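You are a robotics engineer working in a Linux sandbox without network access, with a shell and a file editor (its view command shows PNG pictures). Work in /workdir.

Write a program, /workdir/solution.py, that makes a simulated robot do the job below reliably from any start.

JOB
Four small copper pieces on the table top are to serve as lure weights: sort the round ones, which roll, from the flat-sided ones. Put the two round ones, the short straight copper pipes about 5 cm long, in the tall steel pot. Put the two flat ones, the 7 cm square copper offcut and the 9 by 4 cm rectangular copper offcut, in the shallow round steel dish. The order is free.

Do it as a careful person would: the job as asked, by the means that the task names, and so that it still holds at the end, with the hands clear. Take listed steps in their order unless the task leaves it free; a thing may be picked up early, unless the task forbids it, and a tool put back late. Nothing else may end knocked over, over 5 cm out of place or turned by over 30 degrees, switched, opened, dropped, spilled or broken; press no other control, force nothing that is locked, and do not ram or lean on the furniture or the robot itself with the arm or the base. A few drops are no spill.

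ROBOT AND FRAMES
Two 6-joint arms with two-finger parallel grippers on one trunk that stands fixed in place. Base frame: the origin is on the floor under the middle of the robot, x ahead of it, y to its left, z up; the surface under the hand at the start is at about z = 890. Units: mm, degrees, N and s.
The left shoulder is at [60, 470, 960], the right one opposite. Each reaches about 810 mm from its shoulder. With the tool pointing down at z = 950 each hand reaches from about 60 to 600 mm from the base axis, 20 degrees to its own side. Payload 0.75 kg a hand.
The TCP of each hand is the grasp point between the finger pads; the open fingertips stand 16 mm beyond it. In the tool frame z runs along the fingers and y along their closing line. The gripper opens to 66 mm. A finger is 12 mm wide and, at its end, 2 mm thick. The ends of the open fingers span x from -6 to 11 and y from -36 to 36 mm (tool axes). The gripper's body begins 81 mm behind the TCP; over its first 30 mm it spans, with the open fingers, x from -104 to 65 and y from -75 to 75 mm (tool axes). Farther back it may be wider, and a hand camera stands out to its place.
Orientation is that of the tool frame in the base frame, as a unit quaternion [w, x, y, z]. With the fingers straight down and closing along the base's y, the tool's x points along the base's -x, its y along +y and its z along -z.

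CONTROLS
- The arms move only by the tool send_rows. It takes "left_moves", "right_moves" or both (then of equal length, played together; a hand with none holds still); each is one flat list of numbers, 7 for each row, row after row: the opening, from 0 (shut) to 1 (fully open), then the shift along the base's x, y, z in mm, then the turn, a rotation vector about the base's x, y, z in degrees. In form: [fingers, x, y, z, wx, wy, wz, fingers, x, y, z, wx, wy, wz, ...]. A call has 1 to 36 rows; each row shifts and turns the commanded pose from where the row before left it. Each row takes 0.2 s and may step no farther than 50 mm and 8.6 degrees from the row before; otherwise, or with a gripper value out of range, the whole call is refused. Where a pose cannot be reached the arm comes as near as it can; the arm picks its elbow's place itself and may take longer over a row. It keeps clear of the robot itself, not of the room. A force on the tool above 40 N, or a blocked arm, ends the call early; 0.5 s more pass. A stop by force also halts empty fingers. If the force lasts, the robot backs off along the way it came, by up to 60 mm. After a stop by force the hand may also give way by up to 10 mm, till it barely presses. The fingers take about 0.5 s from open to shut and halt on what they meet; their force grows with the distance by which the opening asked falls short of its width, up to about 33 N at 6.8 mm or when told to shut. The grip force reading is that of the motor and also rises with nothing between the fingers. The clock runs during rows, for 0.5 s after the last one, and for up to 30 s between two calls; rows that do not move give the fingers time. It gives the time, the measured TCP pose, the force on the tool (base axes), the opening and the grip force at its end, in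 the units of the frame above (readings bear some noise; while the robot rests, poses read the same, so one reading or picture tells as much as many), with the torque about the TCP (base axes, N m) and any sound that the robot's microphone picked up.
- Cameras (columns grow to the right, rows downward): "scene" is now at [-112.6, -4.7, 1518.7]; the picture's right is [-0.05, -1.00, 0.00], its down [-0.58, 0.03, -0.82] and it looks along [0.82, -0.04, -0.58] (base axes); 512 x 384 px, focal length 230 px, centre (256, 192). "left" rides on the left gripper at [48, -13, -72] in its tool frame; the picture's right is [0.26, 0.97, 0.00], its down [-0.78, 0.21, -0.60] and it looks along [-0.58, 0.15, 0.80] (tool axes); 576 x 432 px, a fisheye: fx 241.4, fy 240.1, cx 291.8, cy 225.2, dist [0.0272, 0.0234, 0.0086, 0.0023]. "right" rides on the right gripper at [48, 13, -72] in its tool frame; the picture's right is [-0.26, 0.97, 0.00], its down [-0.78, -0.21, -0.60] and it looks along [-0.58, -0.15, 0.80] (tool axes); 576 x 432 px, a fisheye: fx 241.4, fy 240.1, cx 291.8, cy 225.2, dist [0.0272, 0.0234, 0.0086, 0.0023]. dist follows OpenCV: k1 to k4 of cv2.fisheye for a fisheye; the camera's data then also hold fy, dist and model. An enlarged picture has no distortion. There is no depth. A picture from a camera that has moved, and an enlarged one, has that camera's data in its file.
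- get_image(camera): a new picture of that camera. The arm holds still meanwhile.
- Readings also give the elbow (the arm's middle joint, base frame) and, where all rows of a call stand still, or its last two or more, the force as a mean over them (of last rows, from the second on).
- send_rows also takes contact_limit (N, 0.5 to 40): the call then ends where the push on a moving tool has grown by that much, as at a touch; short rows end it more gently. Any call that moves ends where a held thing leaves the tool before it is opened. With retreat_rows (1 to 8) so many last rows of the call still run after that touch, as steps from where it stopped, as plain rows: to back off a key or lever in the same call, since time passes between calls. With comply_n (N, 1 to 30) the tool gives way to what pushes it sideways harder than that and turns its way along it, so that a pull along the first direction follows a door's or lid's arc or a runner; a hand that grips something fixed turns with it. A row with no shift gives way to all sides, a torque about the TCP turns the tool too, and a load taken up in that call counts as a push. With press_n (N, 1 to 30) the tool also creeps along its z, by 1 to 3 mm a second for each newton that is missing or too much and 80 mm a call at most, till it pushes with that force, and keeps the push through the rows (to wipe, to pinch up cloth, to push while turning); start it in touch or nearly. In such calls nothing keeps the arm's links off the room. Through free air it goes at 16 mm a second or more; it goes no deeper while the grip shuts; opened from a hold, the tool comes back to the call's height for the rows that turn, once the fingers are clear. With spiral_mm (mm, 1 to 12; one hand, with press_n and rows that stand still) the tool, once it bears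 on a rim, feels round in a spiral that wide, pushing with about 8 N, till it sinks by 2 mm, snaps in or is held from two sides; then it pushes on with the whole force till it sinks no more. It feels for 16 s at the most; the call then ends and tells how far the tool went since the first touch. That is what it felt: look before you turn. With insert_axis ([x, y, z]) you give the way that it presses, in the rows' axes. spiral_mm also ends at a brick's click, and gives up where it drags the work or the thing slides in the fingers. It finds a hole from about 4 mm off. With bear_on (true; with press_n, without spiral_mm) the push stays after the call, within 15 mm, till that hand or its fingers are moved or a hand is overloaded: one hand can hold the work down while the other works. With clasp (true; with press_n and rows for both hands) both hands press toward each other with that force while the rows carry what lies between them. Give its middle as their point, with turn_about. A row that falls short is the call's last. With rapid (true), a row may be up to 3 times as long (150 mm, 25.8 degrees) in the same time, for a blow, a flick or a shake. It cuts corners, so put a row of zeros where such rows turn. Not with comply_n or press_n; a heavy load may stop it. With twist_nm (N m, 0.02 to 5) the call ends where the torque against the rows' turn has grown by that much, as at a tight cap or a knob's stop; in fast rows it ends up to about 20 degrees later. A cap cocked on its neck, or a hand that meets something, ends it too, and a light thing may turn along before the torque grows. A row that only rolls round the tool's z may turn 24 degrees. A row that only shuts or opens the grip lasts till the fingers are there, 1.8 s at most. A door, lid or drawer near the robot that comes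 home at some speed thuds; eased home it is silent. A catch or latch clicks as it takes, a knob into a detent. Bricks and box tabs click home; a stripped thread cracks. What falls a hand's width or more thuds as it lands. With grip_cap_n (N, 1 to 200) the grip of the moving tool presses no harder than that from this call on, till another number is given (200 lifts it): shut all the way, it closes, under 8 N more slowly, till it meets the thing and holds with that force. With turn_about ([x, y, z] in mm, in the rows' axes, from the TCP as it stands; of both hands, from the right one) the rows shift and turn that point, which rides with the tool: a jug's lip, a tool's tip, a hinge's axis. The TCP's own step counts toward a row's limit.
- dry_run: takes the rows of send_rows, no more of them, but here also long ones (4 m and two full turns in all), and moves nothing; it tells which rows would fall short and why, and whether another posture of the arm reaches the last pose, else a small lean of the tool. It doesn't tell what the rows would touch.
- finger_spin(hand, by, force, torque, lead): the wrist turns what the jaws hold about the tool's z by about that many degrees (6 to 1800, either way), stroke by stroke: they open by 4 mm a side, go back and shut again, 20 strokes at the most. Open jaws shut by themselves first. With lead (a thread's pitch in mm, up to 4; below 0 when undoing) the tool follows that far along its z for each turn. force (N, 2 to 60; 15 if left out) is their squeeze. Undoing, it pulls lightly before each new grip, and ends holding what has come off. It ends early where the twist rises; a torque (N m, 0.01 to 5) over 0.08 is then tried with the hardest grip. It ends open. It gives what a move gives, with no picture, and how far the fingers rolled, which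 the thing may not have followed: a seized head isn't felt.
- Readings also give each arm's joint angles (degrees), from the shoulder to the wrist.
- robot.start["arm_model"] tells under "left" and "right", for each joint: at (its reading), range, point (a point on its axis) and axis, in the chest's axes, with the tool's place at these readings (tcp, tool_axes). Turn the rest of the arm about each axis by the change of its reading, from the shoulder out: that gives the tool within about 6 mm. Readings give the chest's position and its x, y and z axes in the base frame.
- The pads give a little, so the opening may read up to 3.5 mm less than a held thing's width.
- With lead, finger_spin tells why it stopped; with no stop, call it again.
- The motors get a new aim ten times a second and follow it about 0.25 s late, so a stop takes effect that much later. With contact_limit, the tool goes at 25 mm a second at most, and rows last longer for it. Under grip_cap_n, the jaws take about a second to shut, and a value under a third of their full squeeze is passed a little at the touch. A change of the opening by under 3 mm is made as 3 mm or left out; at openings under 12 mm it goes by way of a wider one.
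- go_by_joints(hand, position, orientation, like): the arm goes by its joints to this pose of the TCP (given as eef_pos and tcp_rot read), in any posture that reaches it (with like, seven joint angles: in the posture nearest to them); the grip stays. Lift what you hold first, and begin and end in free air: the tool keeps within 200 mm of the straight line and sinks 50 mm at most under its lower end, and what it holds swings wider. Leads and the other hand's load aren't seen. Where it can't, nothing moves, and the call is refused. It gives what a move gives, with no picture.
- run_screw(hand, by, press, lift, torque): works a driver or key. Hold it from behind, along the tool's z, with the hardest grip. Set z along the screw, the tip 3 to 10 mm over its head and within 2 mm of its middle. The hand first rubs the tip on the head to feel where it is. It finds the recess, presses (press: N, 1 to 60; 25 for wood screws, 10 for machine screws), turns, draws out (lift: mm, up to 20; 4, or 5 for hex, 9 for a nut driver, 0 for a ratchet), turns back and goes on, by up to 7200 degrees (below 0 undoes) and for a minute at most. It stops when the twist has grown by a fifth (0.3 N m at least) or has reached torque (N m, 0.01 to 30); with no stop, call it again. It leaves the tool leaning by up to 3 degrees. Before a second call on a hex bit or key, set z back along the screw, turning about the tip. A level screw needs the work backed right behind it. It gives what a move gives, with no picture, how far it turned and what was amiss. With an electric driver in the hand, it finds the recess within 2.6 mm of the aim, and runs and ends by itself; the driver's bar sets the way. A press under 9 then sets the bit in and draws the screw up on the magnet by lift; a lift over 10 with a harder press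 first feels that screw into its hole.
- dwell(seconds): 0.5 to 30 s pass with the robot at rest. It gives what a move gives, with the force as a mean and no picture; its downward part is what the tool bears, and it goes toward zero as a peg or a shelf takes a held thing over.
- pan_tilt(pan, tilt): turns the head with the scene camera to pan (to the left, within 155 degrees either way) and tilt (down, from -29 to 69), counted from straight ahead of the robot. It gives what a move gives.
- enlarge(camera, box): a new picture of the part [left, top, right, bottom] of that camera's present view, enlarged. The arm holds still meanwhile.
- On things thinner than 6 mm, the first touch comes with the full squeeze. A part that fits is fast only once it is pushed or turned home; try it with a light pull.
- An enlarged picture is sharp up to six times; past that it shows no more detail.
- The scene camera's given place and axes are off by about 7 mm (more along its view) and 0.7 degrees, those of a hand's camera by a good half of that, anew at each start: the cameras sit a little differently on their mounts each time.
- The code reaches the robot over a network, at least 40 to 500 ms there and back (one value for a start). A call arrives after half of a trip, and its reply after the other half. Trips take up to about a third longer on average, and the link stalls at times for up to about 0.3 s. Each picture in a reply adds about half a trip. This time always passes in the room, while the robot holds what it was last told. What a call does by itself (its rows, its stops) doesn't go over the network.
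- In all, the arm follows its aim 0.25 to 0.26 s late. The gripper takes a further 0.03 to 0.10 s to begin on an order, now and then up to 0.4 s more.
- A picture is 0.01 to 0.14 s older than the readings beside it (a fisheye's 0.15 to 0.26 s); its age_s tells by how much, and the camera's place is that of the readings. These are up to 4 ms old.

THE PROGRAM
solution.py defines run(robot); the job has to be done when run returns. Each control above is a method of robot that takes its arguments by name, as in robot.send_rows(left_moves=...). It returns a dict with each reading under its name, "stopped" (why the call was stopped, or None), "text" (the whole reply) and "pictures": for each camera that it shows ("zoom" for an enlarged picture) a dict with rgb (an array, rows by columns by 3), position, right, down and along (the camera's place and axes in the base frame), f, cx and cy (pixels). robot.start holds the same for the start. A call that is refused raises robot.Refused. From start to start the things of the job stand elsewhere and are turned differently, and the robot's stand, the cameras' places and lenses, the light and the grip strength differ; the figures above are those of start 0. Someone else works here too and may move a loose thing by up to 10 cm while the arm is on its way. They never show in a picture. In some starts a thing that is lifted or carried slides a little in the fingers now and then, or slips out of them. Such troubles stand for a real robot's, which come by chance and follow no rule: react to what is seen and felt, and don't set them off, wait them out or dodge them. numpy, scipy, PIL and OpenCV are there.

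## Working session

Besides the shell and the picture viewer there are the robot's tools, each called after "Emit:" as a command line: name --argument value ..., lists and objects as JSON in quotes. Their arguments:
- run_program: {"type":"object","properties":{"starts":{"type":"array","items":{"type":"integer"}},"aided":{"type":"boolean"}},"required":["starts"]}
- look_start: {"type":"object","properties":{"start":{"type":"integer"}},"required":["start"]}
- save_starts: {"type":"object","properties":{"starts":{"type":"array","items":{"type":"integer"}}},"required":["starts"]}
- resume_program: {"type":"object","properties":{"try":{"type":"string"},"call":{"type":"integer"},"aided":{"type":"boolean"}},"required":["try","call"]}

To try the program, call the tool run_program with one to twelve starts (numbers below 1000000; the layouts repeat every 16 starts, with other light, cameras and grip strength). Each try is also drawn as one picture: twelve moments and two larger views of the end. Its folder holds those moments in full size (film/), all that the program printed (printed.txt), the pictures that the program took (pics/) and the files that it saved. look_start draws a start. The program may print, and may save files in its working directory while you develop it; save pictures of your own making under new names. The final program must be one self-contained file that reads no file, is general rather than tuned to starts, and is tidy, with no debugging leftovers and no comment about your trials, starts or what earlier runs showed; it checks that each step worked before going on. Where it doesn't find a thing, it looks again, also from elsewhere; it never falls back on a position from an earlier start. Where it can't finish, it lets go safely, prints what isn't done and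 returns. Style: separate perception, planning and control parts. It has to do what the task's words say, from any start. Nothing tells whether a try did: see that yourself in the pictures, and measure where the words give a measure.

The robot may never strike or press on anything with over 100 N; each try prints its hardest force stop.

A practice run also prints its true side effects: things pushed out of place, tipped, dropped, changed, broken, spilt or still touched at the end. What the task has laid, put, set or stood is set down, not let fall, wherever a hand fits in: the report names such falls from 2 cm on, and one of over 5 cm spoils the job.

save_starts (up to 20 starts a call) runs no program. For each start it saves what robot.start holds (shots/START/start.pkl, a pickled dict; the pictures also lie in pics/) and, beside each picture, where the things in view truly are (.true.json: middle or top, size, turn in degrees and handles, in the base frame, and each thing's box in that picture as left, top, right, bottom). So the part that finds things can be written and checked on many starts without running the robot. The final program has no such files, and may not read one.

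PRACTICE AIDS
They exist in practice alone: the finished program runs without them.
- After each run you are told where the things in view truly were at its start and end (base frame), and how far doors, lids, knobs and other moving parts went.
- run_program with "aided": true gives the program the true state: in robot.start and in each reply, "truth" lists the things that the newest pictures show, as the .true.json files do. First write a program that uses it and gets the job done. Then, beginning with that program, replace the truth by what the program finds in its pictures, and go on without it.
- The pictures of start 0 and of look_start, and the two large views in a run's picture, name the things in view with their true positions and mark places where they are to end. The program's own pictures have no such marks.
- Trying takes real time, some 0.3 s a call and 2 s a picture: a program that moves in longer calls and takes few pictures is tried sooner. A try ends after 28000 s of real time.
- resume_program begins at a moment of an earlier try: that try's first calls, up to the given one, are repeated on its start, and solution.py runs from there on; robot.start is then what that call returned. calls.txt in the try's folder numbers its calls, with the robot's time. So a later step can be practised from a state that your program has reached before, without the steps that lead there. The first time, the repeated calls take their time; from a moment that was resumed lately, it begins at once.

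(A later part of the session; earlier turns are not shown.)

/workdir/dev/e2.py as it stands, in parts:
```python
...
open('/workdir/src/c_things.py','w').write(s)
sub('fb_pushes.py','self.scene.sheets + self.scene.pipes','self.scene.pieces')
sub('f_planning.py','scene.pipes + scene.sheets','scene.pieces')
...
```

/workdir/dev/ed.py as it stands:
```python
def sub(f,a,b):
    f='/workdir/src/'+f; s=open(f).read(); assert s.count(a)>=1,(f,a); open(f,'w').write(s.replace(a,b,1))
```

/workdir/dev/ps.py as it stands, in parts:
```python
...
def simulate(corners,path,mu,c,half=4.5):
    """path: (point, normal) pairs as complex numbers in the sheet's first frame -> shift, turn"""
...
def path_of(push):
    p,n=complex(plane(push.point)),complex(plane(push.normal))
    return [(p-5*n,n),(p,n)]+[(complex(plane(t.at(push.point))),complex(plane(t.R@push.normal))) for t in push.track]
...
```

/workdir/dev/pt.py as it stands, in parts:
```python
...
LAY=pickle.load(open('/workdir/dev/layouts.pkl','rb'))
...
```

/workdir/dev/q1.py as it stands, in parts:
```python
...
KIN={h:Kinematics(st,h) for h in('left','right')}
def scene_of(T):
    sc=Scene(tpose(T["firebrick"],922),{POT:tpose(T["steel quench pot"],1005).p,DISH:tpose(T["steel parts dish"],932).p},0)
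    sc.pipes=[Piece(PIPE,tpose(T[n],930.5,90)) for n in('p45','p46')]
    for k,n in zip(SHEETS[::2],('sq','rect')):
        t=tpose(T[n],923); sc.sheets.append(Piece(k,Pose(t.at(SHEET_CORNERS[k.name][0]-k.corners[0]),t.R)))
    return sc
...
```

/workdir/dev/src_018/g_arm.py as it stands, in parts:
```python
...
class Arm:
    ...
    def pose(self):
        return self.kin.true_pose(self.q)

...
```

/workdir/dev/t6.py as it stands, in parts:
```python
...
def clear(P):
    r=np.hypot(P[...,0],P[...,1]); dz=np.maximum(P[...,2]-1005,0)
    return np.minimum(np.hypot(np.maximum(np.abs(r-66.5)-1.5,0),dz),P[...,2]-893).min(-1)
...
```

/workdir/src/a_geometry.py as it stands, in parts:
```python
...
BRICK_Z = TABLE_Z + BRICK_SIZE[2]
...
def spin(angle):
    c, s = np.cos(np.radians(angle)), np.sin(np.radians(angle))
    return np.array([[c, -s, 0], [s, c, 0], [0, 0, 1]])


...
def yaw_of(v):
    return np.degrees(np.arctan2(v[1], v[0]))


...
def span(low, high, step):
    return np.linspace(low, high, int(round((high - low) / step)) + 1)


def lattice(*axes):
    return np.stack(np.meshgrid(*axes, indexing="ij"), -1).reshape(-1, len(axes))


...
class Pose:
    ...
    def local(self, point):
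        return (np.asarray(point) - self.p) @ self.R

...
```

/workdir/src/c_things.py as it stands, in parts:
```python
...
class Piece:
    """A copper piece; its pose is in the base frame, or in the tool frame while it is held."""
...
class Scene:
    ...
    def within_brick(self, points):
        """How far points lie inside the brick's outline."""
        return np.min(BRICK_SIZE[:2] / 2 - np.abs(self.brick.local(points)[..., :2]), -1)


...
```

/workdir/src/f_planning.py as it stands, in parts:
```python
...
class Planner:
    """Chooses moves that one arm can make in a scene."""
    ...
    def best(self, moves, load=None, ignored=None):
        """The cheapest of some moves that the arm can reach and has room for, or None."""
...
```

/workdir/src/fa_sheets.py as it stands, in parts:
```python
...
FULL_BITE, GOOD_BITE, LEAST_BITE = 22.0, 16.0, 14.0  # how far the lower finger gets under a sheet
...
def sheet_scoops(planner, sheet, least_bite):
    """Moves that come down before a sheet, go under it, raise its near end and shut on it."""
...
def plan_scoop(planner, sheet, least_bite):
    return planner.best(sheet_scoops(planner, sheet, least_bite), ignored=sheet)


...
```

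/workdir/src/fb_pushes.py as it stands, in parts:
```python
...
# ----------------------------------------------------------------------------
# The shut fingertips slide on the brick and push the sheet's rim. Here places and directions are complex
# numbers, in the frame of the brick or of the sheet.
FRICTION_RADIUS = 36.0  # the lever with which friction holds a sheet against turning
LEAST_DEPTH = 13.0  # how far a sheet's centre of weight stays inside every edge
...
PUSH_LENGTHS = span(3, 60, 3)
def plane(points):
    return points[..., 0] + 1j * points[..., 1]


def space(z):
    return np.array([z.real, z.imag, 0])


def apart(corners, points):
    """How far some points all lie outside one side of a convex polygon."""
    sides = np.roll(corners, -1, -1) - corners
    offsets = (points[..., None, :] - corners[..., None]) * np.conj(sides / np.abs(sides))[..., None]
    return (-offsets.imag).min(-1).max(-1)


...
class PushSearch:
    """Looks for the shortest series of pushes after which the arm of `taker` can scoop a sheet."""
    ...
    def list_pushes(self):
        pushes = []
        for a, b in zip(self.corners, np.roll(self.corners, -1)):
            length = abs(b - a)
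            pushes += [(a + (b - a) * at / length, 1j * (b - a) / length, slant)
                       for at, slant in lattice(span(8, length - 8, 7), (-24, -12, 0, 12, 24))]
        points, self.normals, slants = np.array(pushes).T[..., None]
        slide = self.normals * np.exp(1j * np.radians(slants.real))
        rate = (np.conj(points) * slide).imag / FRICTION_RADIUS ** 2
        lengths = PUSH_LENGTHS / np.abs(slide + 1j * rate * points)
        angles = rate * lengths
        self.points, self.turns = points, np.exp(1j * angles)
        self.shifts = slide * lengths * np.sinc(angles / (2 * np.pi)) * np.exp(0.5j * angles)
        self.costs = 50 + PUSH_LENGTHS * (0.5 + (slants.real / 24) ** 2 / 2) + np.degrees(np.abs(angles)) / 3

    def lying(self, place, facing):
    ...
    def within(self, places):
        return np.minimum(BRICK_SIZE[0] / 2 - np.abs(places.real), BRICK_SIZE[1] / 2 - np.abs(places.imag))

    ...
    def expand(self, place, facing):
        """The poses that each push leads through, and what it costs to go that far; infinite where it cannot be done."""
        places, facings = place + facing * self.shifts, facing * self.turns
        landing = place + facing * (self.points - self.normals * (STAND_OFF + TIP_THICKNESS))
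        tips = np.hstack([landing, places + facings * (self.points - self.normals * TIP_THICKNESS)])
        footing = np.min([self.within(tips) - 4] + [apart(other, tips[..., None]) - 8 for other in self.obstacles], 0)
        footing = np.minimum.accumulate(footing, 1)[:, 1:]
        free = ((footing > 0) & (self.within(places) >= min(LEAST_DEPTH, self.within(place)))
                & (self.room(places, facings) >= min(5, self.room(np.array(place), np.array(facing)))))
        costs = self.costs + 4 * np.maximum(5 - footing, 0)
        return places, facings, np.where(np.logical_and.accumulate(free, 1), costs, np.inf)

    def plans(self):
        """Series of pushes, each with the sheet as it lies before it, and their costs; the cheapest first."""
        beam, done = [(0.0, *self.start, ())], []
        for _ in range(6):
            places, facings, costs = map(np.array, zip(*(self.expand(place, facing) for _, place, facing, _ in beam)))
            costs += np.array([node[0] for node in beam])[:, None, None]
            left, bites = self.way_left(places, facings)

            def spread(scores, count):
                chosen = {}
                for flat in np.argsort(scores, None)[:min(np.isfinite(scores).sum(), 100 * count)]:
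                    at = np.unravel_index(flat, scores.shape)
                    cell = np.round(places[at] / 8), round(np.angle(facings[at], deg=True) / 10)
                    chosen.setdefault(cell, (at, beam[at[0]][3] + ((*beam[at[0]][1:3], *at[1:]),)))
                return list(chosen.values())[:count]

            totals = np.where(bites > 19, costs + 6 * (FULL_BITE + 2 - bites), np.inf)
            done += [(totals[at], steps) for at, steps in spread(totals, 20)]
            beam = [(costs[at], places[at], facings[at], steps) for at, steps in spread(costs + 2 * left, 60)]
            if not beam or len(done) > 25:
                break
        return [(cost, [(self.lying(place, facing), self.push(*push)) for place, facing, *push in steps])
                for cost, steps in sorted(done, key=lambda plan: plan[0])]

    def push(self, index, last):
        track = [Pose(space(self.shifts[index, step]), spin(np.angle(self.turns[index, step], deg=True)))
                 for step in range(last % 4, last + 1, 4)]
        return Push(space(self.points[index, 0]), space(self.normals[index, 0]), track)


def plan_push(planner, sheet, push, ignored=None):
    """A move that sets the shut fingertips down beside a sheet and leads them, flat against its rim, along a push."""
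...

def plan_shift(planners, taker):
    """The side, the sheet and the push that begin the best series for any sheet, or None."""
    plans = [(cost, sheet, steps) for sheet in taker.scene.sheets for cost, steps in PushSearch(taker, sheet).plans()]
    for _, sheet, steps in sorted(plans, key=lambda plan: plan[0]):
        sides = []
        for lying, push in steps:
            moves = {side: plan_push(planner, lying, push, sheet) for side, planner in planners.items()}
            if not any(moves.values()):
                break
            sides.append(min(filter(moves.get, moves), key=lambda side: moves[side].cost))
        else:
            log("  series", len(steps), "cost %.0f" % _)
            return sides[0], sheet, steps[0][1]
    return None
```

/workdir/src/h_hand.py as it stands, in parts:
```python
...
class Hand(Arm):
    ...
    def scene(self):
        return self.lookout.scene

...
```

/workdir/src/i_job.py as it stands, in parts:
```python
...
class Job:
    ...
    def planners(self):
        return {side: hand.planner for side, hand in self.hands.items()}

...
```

```bash
cd /workdir/dev && python3 - <<'E'
from ed import sub
F='fb_pushes.py'
sub(F,'''# The shut fingertips slide on the brick and push the sheet's rim. Here places and directions are complex
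# numbers, in the frame of the brick or of the sheet.
FRICTION_RADIUS = 36.0''','''# The shut fingertips slide on the brick, or go through the air beside it, and push the sheet's rim. The rim
# is too smooth to take a slanting push. Here places and directions are complex numbers, in the frame of the
# brick or of the sheet.
FRICTION_RADIUS = 34.0''')
sub(F,'''            pushes += [(a + (b - a) * at / length, 1j * (b - a) / length, slant)
                       for at, slant in lattice(span(8, length - 8, 7), (-24, -12, 0, 12, 24))]
        points, self.normals, slants = np.array(pushes).T[..., None]
        slide = self.normals * np.exp(1j * np.radians(slants.real))
        rate = (np.conj(points) * slide).imag / FRICTION_RADIUS ** 2
        lengths = PUSH_LENGTHS / np.abs(slide + 1j * rate * points)
        angles = rate * lengths
        self.points, self.turns = points, np.exp(1j * angles)
        self.shifts = slide * lengths * np.sinc(angles / (2 * np.pi)) * np.exp(0.5j * angles)
        self.costs = 50 + PUSH_LENGTHS * (0.5 + (slants.real / 24) ** 2 / 2) + np.degrees(np.abs(angles)) / 3
''','''            pushes += [(a + (b - a) * at / length, 1j * (b - a) / length) for at in span(7, length - 7, 3.5)]
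        self.points, self.normals = np.array(pushes).T[..., None]
        rate = (np.conj(self.points) * self.normals).imag / FRICTION_RADIUS ** 2
        lengths = PUSH_LENGTHS / np.abs(self.normals + 1j * rate * self.points)
        angles = rate * lengths
        self.turns = np.exp(1j * angles)
        self.shifts = self.normals * lengths * np.sinc(angles / (2 * np.pi)) * np.exp(0.5j * angles)
        self.costs = 50 + PUSH_LENGTHS / 2 + np.degrees(np.abs(angles)) / 3
''')
sub(F,'''        footing = np.min([self.within(tips) - 4] + [apart(other, tips[..., None]) - 8 for other in self.obstacles], 0)
''','''        within = self.within(tips)
        footing = np.min([np.where(within[:, :1] > 0, within - 4, -within - 8)]
                         + [apart(other, tips[..., None]) - 8 for other in self.obstacles], 0)
''')
E
cat > cl.py <<'E'
"""closed loop of planning and simulated pushes: cl.py lay|rand seed count"""
from q1 import *
from ps import simulate,path_of
log=lambda *a:None
mode,seed,count=sys.argv[1],int(sys.argv[2]),int(sys.argv[3]); rng=np.random.default_rng(seed); N=[]
_goals=PushSearch.list_goals; CACHE={}
def goals(s,taker,sheet):
    key=(id(s.scene),id(taker.kin),sheet.kind.name,tuple(tuple(o.pose.p) for o in s.scene.pieces if o is not sheet))
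    if key not in CACHE: before=set(s.__dict__); _goals(s,taker,sheet); CACHE[key]={k:v for k,v in s.__dict__.items() if k not in before}
    s.__dict__.update(CACHE[key])
PushSearch.list_goals=goals
for it in range(count):
    s=(it+seed)%16; sc=scene_of(LAY[s]); sc.pipes=[]; CACHE.clear()
    if mode=='rand':
        sh=sc.sheets[it%2]; sc.sheets=[sh]; sh.pose=sc.brick@Pose(np.array([rng.uniform(-98,98),rng.uniform(-42,42),1]),spin(rng.uniform(0,360)))
    pl={h:Planner(k,sc) for h,k in KIN.items()}; R=pl['right']; t0=time.time(); out=[s,[np.round(sc.brick.local(x.pose.p)[:2]) for x in sc.sheets]]; n=0; ok=True
    while sc.sheets:
        sh=next((x for x in sc.sheets if plan_scoop(R,x,GOOD_BITE)),None)
        if sh: sc.sheets.remove(sh); out+=['S']; continue
        r=plan_shift(pl,R) if n<25 else None
        if not r: out+=['STUCK',[(x.kind.name[:2],np.round(sc.brick.local(x.pose.p)[:2]),round(yaw_of(x.pose.R[:,0]))) for x in sc.sheets]]; ok=False; break
        side,sh,pu=r; e=complex(*rng.normal(0,1.2,2)); path=[(p+e,m) for p,m in path_of(pu)]; path[-1]=(path[-1][0]+complex(*rng.normal(0,1.2,2)),path[-1][1])
        P,y=simulate(plane(sh.kind.corners),path,rng.uniform(0,.08),rng.uniform(31,37)); sh.pose=sh.pose@Pose(space(P),spin(y+rng.normal(0,1))); n+=1; out+=[side[0]+sh.kind.name[0]]
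        if sc.within_brick(sh.pose.p)<7: out+=['EDGE %.0f'%sc.within_brick(sh.pose.p)]
    N.append((n,ok))
    if mode=='lay' or not ok or n>6 or any('EDGE' in str(o) for o in out): print(*out,'%.0fs'%(time.time()-t0),flush=True)
N=np.array(N); print('mean pushes',N[:,0].mean(),'ok',N[:,1].sum(),'of',len(N))
E
export OMP_NUM_THREADS=1; (python3 cl.py lay 0 16 > /tmp/a.txt 2>&1 &  python3 cl.py rand 1 48 > /tmp/b.txt 2>&1; wait); cat /tmp/a.txt /tmp/b.txt | sed 's/array//g'
```

```text
  series 1 cost 59
  series 3 cost 253
  series 2 cost 158
  series 1 cost 87
0 [([-79.,   5.]), ([ 27., -24.])] rr S ls ls ls S 9s
  series 1 cost 59
  series 3 cost 230
1 [([-13., -33.]), ([ 90., -26.])] rr S ls S 11s
  series 1 cost 63
  series 1 cost 93
2 [([  8., -18.]), ([ 92., -20.])] rr S ls S 9s
  series 1 cost 65
  series 1 cost 72
3 [([-76., -23.]), ([69., -2.])] ls S rr S 7s
  series 2 cost 154
  series 1 cost 76
  series 2 cost 155
  series 1 cost 88
4 [([-26., -16.]), ([78.,  5.])] rr lr S ls ls S 12s
  series 1 cost 96
  series 2 cost 179
  series 1 cost 90
5 [([-41.,   2.]), ([58.,  3.])] lr S ls ls S 8s
  series 2 cost 157
  series 1 cost 83
  series 2 cost 178
  series 1 cost 106
6 [([-32., -25.]), ([ 74., -35.])] rr lr S ls ls S 11s
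  series 1 cost 60
  series 3 cost 236
  series 2 cost 145
  series 1 cost 73
7 [([-58.,  13.]), ([ 96., -27.])] rr S ls ls ls S 9s
  series 2 cost 138
  series 1 cost 77
  series 2 cost 170
  series 1 cost 113
8 [([-17., -34.]), ([80.,  1.])] rr lr S ls ls S 13s
  series 1 cost 65
  series 2 cost 158
  series 1 cost 83
9 [([-43.,  -3.]), ([ 50., -26.])] rr S ls ls S 8s
  series 1 cost 103
  series 2 cost 165
  series 1 cost 77
10 [([ 14., -31.]), ([83.,  1.])] lr S ls ls S 13s
  series 1 cost 56
  series 1 cost 65
11 [([ -9., -22.]), ([ 70., -31.])] lr S ls S 11s
  series 1 cost 72
  series 2 cost 153
  series 1 cost 90
12 [([-68., -15.]), ([22., -4.])] lr S ls ls S 10s
  series 1 cost 68
  series 1 cost 69
13 [([  1., -16.]), ([ 82., -11.])] lr S rs S 9s
  series 1 cost 63
  series 1 cost 69
14 [([-14., -22.]), ([ 90., -25.])] lr S ls S 9s
  series 1 cost 69
  series 1 cost 78
15 [([-66.,   4.]), ([70., -5.])] rr S ls S 7s
mean pushes 2.875 ok 16 of 16
  series 3 cost 260
  series 2 cost 173
  series 1 cost 98
  series 2 cost 189
  series 2 cost 173
  series 1 cost 126
  series 2 cost 169
  series 1 cost 80
  series 2 cost 143
  series 1 cost 76
  series 3 cost 229
  series 2 cost 156
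  series 1 cost 71
  series 3 cost 243
  series 2 cost 167
  series 1 cost 84
  series 3 cost 258
  series 2 cost 172
  series 1 cost 90
  series 1 cost 63
  series 3 cost 261
  series 2 cost 190
  series 1 cost 115
  series 2 cost 165
  series 1 cost 95
  series 1 cost 52
  series 1 cost 52
  series 1 cost 52
  series 1 cost 52
  series 1 cost 52
  series 1 cost 53
  series 1 cost 54
  series 1 cost 52
  series 1 cost 52
  series 1 cost 52
  series 1 cost 52
10 [([-27.,  22.])] lr lr lr lr lr lr lr lr lr lr lr lr lr S 12s
  series 2 cost 163
  series 1 cost 80
  series 2 cost 154
  series 1 cost 79
  series 4 cost 310
  series 3 cost 223
  series 2 cost 150
  series 1 cost 69
  series 1 cost 68
  series 4 cost 311
  series 3 cost 246
  series 2 cost 171
  series 1 cost 76
  series 2 cost 168
  series 1 cost 86
  series 1 cost 85
  series 1 cost 92
  series 1 cost 84
  series 2 cost 148
  series 1 cost 71
  series 1 cost 52
  series 1 cost 52
  series 2 cost 170
  series 1 cost 80
  series 1 cost 102
  series 2 cost 162
  series 1 cost 94
  series 2 cost 155
  series 1 cost 73
  series 2 cost 164
  series 1 cost 90
  series 4 cost 279
  series 3 cost 222
  series 2 cost 141
  series 1 cost 66
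  series 4 cost 312
  series 3 cost 231
  series 2 cost 161
  series 1 cost 73
  series 2 cost 172
  series 1 cost 69
  series 2 cost 154
  series 1 cost 83
  series 2 cost 216
  series 1 cost 128
  series 2 cost 138
  series 1 cost 81
  series 2 cost 158
  series 1 cost 80
  series 3 cost 262
  series 3 cost 223
  series 3 cost 227
  series 2 cost 159
  series 1 cost 81
  series 2 cost 138
  series 1 cost 73
  series 1 cost 52
  series 1 cost 52
  series 1 cost 52
  series 1 cost 52
  series 1 cost 52
  series 1 cost 52
  series 1 cost 52
  series 1 cost 52
  series 1 cost 52
  series 1 cost 52
  series 1 cost 52
  series 1 cost 52
  series 1 cost 52
  series 1 cost 52
  series 1 cost 52
  series 1 cost 52
  series 1 cost 52
2 [([-76.,   4.])] lr lr lr lr lr lr lr lr lr lr lr lr lr lr lr lr lr lr lr S 11s
  series 1 cost 106
  series 3 cost 237
  series 2 cost 158
  series 1 cost 84
  series 2 cost 190
  series 1 cost 112
  series 3 cost 218
  series 2 cost 150
  series 1 cost 84
  series 1 cost 81
  series 1 cost 116
  series 2 cost 161
  series 1 cost 93
  series 2 cost 158
  series 1 cost 85
  series 1 cost 52
  series 3 cost 275
  series 2 cost 184
  series 1 cost 84
  series 3 cost 222
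  series 2 cost 154
  series 1 cost 79
  series 2 cost 132
  series 1 cost 67
  series 2 cost 154
  series 1 cost 78
  series 2 cost 187
  series 1 cost 85
  series 2 cost 161
  series 1 cost 96
mean pushes 2.8958333333333335 ok 48 of 48
```

```bash
cd /workdir/dev && sed -i 's/^log=lambda \*a:None/import exp; exp.log=lambda *a:None/' cl.py && python3 - <<'E'
from ed import sub
F='fb_pushes.py'
sub(F,'''            if not beam or len(done) > 25:
''','''            if not beam:
''')
s=open('/workdir/src/'+F).read()
s=s[:s.index('def plan_shift')]+'''def choose_pusher(planners, lying, push, sheet):
    moves = {side: plan_push(planner, lying, push, sheet) for side, planner in planners.items()}
    return min(filter(moves.get, moves), key=lambda side: moves[side].cost, default=None)


def plan_shift(planners, taker):
    """The side, the sheet and the push that begin the best series for any sheet on the brick, or None."""
    plans = [(cost, sheet, steps) for sheet in taker.scene.sheets if sheet.pose.p[2] > BRICK_Z
             for cost, steps in PushSearch(taker, sheet).plans()]
    for _, sheet, steps in sorted(plans, key=lambda plan: plan[0]):
        lying, push = steps[-1]
        end = Piece(sheet.kind, lying.pose @ push.track[-1])
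        if (taker.best(sheet_scoops(taker, end, GOOD_BITE + 2), ignored=sheet)
                and all(choose_pusher(planners, *step, sheet) for step in steps)):
            log("  series", len(steps), "cost %.0f" % _)
            return choose_pusher(planners, *steps[0], sheet), sheet, steps[0][1]
    return None
'''
open('/workdir/src/'+F,'w').write(s)
E
export OMP_NUM_THREADS=1; (timeout 560 python3 cl.py rand 2 70 > /tmp/a.txt 2>&1 &  timeout 560 python3 cl.py rand 1 70 > /tmp/b.txt 2>&1; wait); cat /tmp/a.txt /tmp/b.txt | sed 's/array//g'
```

```text
13 [([ 93., -20.])] STUCK [('re', ([ 93., -20.]), 3)] 23s
8 [([-30.,  -0.])] STUCK [('sq', ([-30.,  -0.]), 0)] 22s
mean pushes 1.8571428571428572 ok 68 of 70
mean pushes 1.9857142857142858 ok 70 of 70
```

```bash
cd /workdir/dev && cat > q5.py <<'E'
from q1 import *
for s,k,uv,yaw in((13,1,(93,-20),3),(8,0,(-30,0),0)):
    sc=scene_of(LAY[s]); sc.pipes=[]; sh=sc.sheets[k]; sc.sheets=[sh]; sh.pose=Pose(sc.brick.at([*uv,1]),spin(yaw))
    pl={h:Planner(k,sc) for h,k in KIN.items()}; R=pl['right']; S=PushSearch(R,sh); P=S.plans()
    print(s,sc.brick.p,len(P),'alongs',S.alongs[S.slides_left==0],'yaws',S.yaws[S.turns_left==0])
    for c,steps in P[:60:4]:
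        l,p=steps[-1]; end=Piece(sh.kind,l.pose@p.track[-1])
        print(round(c),sc.brick.local(end.pose.p)[:2],round(yaw_of(end.pose.R[:,0])),R.best(sheet_scoops(R,end,18),ignored=sh) is not None,[(choose_pusher(pl,*x,sh),round(yaw_of(x[0].pose.R@x[1].normal)),sc.brick.local(x[0].pose.at(x[1].point))[:2].round().tolist()) for x in steps])
E
python3 q5.py
```

```text
13 [440.  75. 922.] 94 alongs [-90. -80. -70. -60. -50. -40. -30. -20. -10.   0.  10.  20.  30.  40.  50.  60.  70.  80.  90. 100.] yaws [-124. -120. -116. -112. -108. -104. -100.  -96.  -92.  -88.  -84.  -80.  -76.  -72.  -68.  -64.  -60.  -56.   56.   60.   64.   68.   72.   76.   80.   84.   88.   92.
   96.  100.  104.  108.  112.  116.  120.  124.]
63 [ 98.1 -43.3] 5 True [(None, -168, [82.0, 24.0])]
115 [100.6 -43.4] 2 True [('left', -90, [75.0, -27.0]), (None, -167, [88.0, 25.0])]
125 [ 98.8 -40.4] 7 True [(None, -168, [82.0, 24.0]), ('left', -89, [81.0, -77.0])]
156 [ 85.  -39.1] -25 True [(None, -168, [92.0, 26.0]), ('right', 87, [111.0, -78.0])]
164 [101.1 -43.3] 5 True [(None, -168, [82.0, 24.0]), ('right', -89, [80.0, -44.0]), ('left', -166, [88.0, 3.0])]
174 [ 90.2 -43.3] -12 True [(None, -168, [95.0, 27.0]), ('right', 88, [111.0, -71.0]), ('right', 176, [93.0, 11.0])]
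183 [ 95.2 -43.3] -25 True [(None, -168, [92.0, 26.0]), ('right', 87, [112.0, -71.0]), ('left', -109, [82.0, -8.0])]
197 [100.9 -42.7] -27 True [(None, -168, [95.0, 27.0]), ('right', 88, [111.0, -71.0]), ('left', -121, [68.0, -23.0])]
208 [ 70.2 -43.6] -34 True [(None, -168, [82.0, 24.0]), ('right', 98, [119.0, -70.0]), ('right', 154, [93.0, 6.0])]
218 [ 99.9 -42.2] 0 True [('left', -90, [75.0, -38.0]), (None, -166, [83.0, 24.0]), (None, -166, [100.0, 22.0]), (None, -168, [92.0, 18.0])]
224 [ 89.9 -42.7] -15 True [(None, -168, [95.0, 27.0]), ('right', 88, [111.0, -71.0]), ('right', 176, [102.0, 10.0]), ('right', 173, [97.0, 5.0])]
234 [ 98.9 -43.7] -27 True [(None, -168, [95.0, 27.0]), ('right', 88, [111.0, -71.0]), ('right', 176, [102.0, 10.0]), ('left', -108, [81.0, -10.0])]
242 [ 99.6 -41.1] 7 True [(None, -168, [86.0, 25.0]), (None, -170, [86.0, 10.0]), ('right', 95, [118.0, -75.0]), ('left', -101, [67.0, -72.0])]
252 [ 74.2 -43.2] -19 True [(None, -168, [82.0, 24.0]), ('right', 98, [119.0, -70.0]), ('right', 76, [100.0, -49.0]), ('right', 169, [82.0, 8.0])]
268 [ 98.3 -43.9] -6 True [(None, -168, [95.0, 27.0]), ('left', -99, [77.0, -32.0]), ('right', -177, [94.0, 10.0]), ('right', -177, [94.0, 7.0]), ('right', -177, [104.0, 5.0])]
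8 [303.  40. 922.] 105 alongs [-100.  -90.  -80.  -70.  -60.  -50.  -40.  -30.  -20.  -10.    0.   10.   20.   30.   40.   50.   60.   70.   80.   90.  100.] yaws [-168. -164. -160. -156. -152. -148. -144. -140. -136. -132.   32.   36.   40.   44.   48.   52.   56.   60.   64.   68.   72.   76.]
85 [-37.1 -43.8] -18 True [(None, 180, [-22.0, 27.0])]
110 [-43.4 -38.2] -39 True [(None, 180, [-11.0, 27.0])]
137 [-34.  -43.9] -27 True [(None, 180, [-18.0, 27.0]), ('left', -102, [-71.0, -34.0])]
138 [-44.5 -43.3] -28 True [(None, 180, [-11.0, 27.0]), ('left', 154, [-23.0, -3.0])]
140 [-42.9 -41.9] -35 True [(None, 180, [-15.0, 27.0]), ('left', 153, [-9.0, -19.0])]
144 [-19.6 -43.2] -14 True [(None, 180, [-25.0, 27.0]), ('left', -86, [-67.0, -40.0])]
146 [-18.7 -41.9] -35 True [(None, 180, [-22.0, 27.0]), ('left', -92, [-67.0, -15.0])]
186 [-40.8 -43.7] -27 True [(None, 180, [-15.0, 27.0]), ('left', 165, [-21.0, 6.0]), ('left', 161, [-11.0, -16.0])]
190 [-27.9 -42.3] -30 True [(None, 180, [-18.0, 27.0]), ('left', 160, [-12.0, -13.0]), ('left', -101, [-69.0, -25.0])]
192 [-43.1 -43.9] -35 True [(None, 180, [-22.0, 27.0]), ('right', 175, [-9.0, 15.0]), ('left', 145, [-25.0, -20.0])]
193 [-19.9 -43.4] -15 True [(None, 180, [-25.0, 27.0]), ('left', -86, [-67.0, -37.0]), ('left', -90, [-59.0, -41.0])]
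195 [-53.5 -42.7] -36 True [('left', 90, [-1.0, -36.0]), (None, 171, [-19.0, 25.0]), ('left', 148, [-27.0, -17.0])]
236 [-40.9 -43.1] -28 True [(None, 180, [-18.0, 27.0]), ('left', 165, [-11.0, -3.0]), ('left', 163, [-5.0, -8.0]), ('left', 154, [-21.0, -13.0])]
240 [-28.2 -42.1] -30 True [(None, 180, [-18.0, 27.0]), ('left', 160, [-12.0, -13.0]), ('left', -101, [-70.0, -31.0]), ('left', -102, [-65.0, -22.0])]
242 [-18.7 -43.6] -26 True [(None, 180, [-22.0, 27.0]), ('left', 165, [-26.0, -10.0]), ('left', 165, [-27.0, -13.0]), ('left', -91, [-69.0, -28.0])]
```

```bash
cd /workdir; ls; ls src dev; wc -l src/*; cat src/doc.txt
```

```text
data
dev
pics
runs
shots
solution.py
src
start0
dev:
__pycache__
a.png
allr.pkl
build.py
cl.py
d1.py
e1.py
e2.py
e3.py
ed.py
exp.py
k1.py
k2.py
kp.py
layouts.pkl
lib.py
m0.png
m1.png
m1.py
m2.png
m2.py
m3.png
mont.py
p2.py
p3.py
p4.py
p5.py
p6.py
p7.py
p8.py
ps.py
pt.py
q1.py
q2.py
q3.py
q4.py
q5.py
reg.py
resumed.py
sh.py
sm.py
src_018
src_topdrag
t1.py
t2.py
t3.py
t4.py
t5.py
t6.py
t7.py
x1.py
x2.py
x3.py
x4.py
x5.py

src:
a_geometry.py
b_outlines.py
c_things.py
d_handeye.py
da_lookout.py
doc.txt
e_kinematics.py
f_planning.py
fa_sheets.py
fb_pushes.py
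g_arm.py
h_hand.py
i_job.py
  218 src/a_geometry.py
  181 src/b_outlines.py
  203 src/c_things.py
  127 src/d_handeye.py
  101 src/da_lookout.py
    7 src/doc.txt
  120 src/e_kinematics.py
  231 src/f_planning.py
   91 src/fa_sheets.py
  173 src/fb_pushes.py
  155 src/g_arm.py
  272 src/h_hand.py
  130 src/i_job.py
 2009 total
"""Sorts four copper pieces: the two pipes into the tall pot, the two flat offcuts into the shallow dish.

The head camera finds the firebrick, the vessels and the pieces by their outlines. Each hand camera finds
its own place against the brick's grain, which corrects the soft arm's readings. Pipes are picked from
above. Sheets are slid over the brick's edge, taken by their faces and laid flat in the dish. The scene is
surveyed anew before every step, and every step is checked.
"""
```

```bash
cd /workdir; cat src/i_job.py
```

```text
# ----------------------------------------------------------------------------
# The job
# ----------------------------------------------------------------------------
MOST_STEPS, MOST_TROUBLES = 45, 12
LEAST_COPPER_GAIN = 150  # square millimetres that a sheet adds to the dish, even on top of the other


class Job:
    def __init__(self, robot):
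        link = Link(robot)
        self.lookout = Lookout(link)
        self.hands = {side: Hand(link, side, self.lookout) for side in ("left", "right")}
        self.wanted = Counter([PIPE.name, PIPE.name, *SHEET_CORNERS])
        self.last_taken = None

    @property
    def planners(self):
        return {side: hand.planner for side, hand in self.hands.items()}

    def take_stock(self):
        """Clears the view, surveys the scene and books what the last step has done."""
        for hand in self.hands.values():
            hand.back_out()
            hand.park()
        before, scene = self.lookout.scene, self.lookout.survey()
        log("survey brick", scene.brick.p, "%.1f" % yaw_of(scene.brick.R[:, 0]), "pot", scene.vessels[POT], "dish", scene.vessels[DISH], scene.copper_in_dish)
        arrived = self.last_taken in SHEET_CORNERS and scene.copper_in_dish > before.copper_in_dish + LEAST_COPPER_GAIN
        if arrived:
            self.wanted -= Counter([self.last_taken])
        self.lookout.find(self.wanted)
        for hand in self.hands.values():
            if hand.load and (arrived or not scene.missing(self.wanted)[hand.load.kind.name]):
                hand.load = None
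                hand.park()

    def deliver(self, hand):
        self.last_taken = hand.load.kind.name
        if hand.load.kind is not PIPE:
            put_in_dish(hand)
        elif plan_pot_entry(hand.planner, hand.load):
            put_in_pot(hand)
            self.wanted -= Counter([PIPE.name])
        else:
            set_down(hand, next(other.planner for other in self.hands.values() if other is not hand))

    def advance(self):
        """Does the next thing that can be done with the pieces in sight; False if there is none."""
        scene, planners = self.lookout.scene, self.planners
        for hand in self.hands.values():
            if hand.load:
                self.deliver(hand)
                return True
        for pipe in scene.pipes:
            side = choose_picker(planners, pipe)
            if side:
                log("PIPE", side)
                pick_pipe(self.hands[side], pipe)
                self.deliver(self.hands[side])
                return True
        taker = self.nearest_hand(scene.vessels[DISH])
        for sheet in scene.sheets:
            if plan_scoop(taker.planner, sheet, GOOD_BITE):
                log("SCOOP", sheet.kind.name, scene.brick.local(sheet.pose.p))
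                scoop_sheet(taker, sheet)
                self.deliver(taker)
                return True
        shift = plan_shift(planners, taker.planner)
        if shift:
            side, sheet, push = shift
            log("SHIFT", len(push.track), side, sheet.kind.name, sheet.pose.p, "->", (sheet.pose @ push.track[-1]).p, "%.0f" % yaw_of((sheet.pose @ push.track[-1]).R[:, 0]))
            push_sheet(self.hands[side], sheet, push)
        return shift is not None

    def nearest_hand(self, point):
        return min(self.hands.values(), key=lambda hand: np.linalg.norm(hand.kin.shoulder - point))

    def search(self):
        """Looks for missing pieces with the hand cameras: in the pot, then on and around the brick."""
        scene = self.lookout.scene
        if scene.missing(self.wanted)[PIPE.name]:
            rim = scene.vessels[POT]
            hand = self.nearest_hand(rim)
            seen = max((count_pipes(view, POT, rim) for view in views_of(hand, rim)), default=0)
            log("SEARCH pot", seen)
            self.wanted &= Counter([*[PIPE.name] * (2 - seen), *SHEET_CORNERS])
            hand.park()
        for hand in self.hands.values():
            if scene.missing(self.wanted):
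                for view in views_of(hand, scene.brick.p):
                    log("SEARCH brick")
                    self.lookout.add_pieces(view, scene.brick.p, self.wanted)
                    self.lookout.add_pieces(view, scene.brick.p - Z * BRICK_SIZE[2], self.wanted)
                hand.park()

    def step(self):
        self.take_stock()
        if self.wanted and not self.advance():
            self.search()
            if self.wanted and not self.advance():
                raise Trouble("no piece that is left can be found and reached")

    def finish(self):
        """Sets down what is still held, draws the hands back and tells what is left undone."""
        for hand in self.hands.values():
            for action in (hand.back_out, lambda: hand.load and set_down(hand), hand.back_out, hand.park):
                try:
                    action()
                except Trouble as trouble:
                    print(f"Trouble with the {hand.side} hand: {trouble}")
        for name in self.wanted.elements():
            print(f"Not done: a {name} is not known to be in the {(POT if name == PIPE.name else DISH).name}.")
        if not self.wanted:
            print("Done: both pipes are in the pot and both offcuts in the dish.")

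    def run(self):
        troubles = []
        for _ in range(MOST_STEPS):
            try:
                self.step()
            except Trouble as trouble:
                print("Trouble:", trouble)
                log("Trouble:", trouble)
                troubles.append(trouble)
            if not self.wanted or len(troubles) >= MOST_TROUBLES:
                break
        self.finish()


def run(robot):
    Job(robot).run()
```

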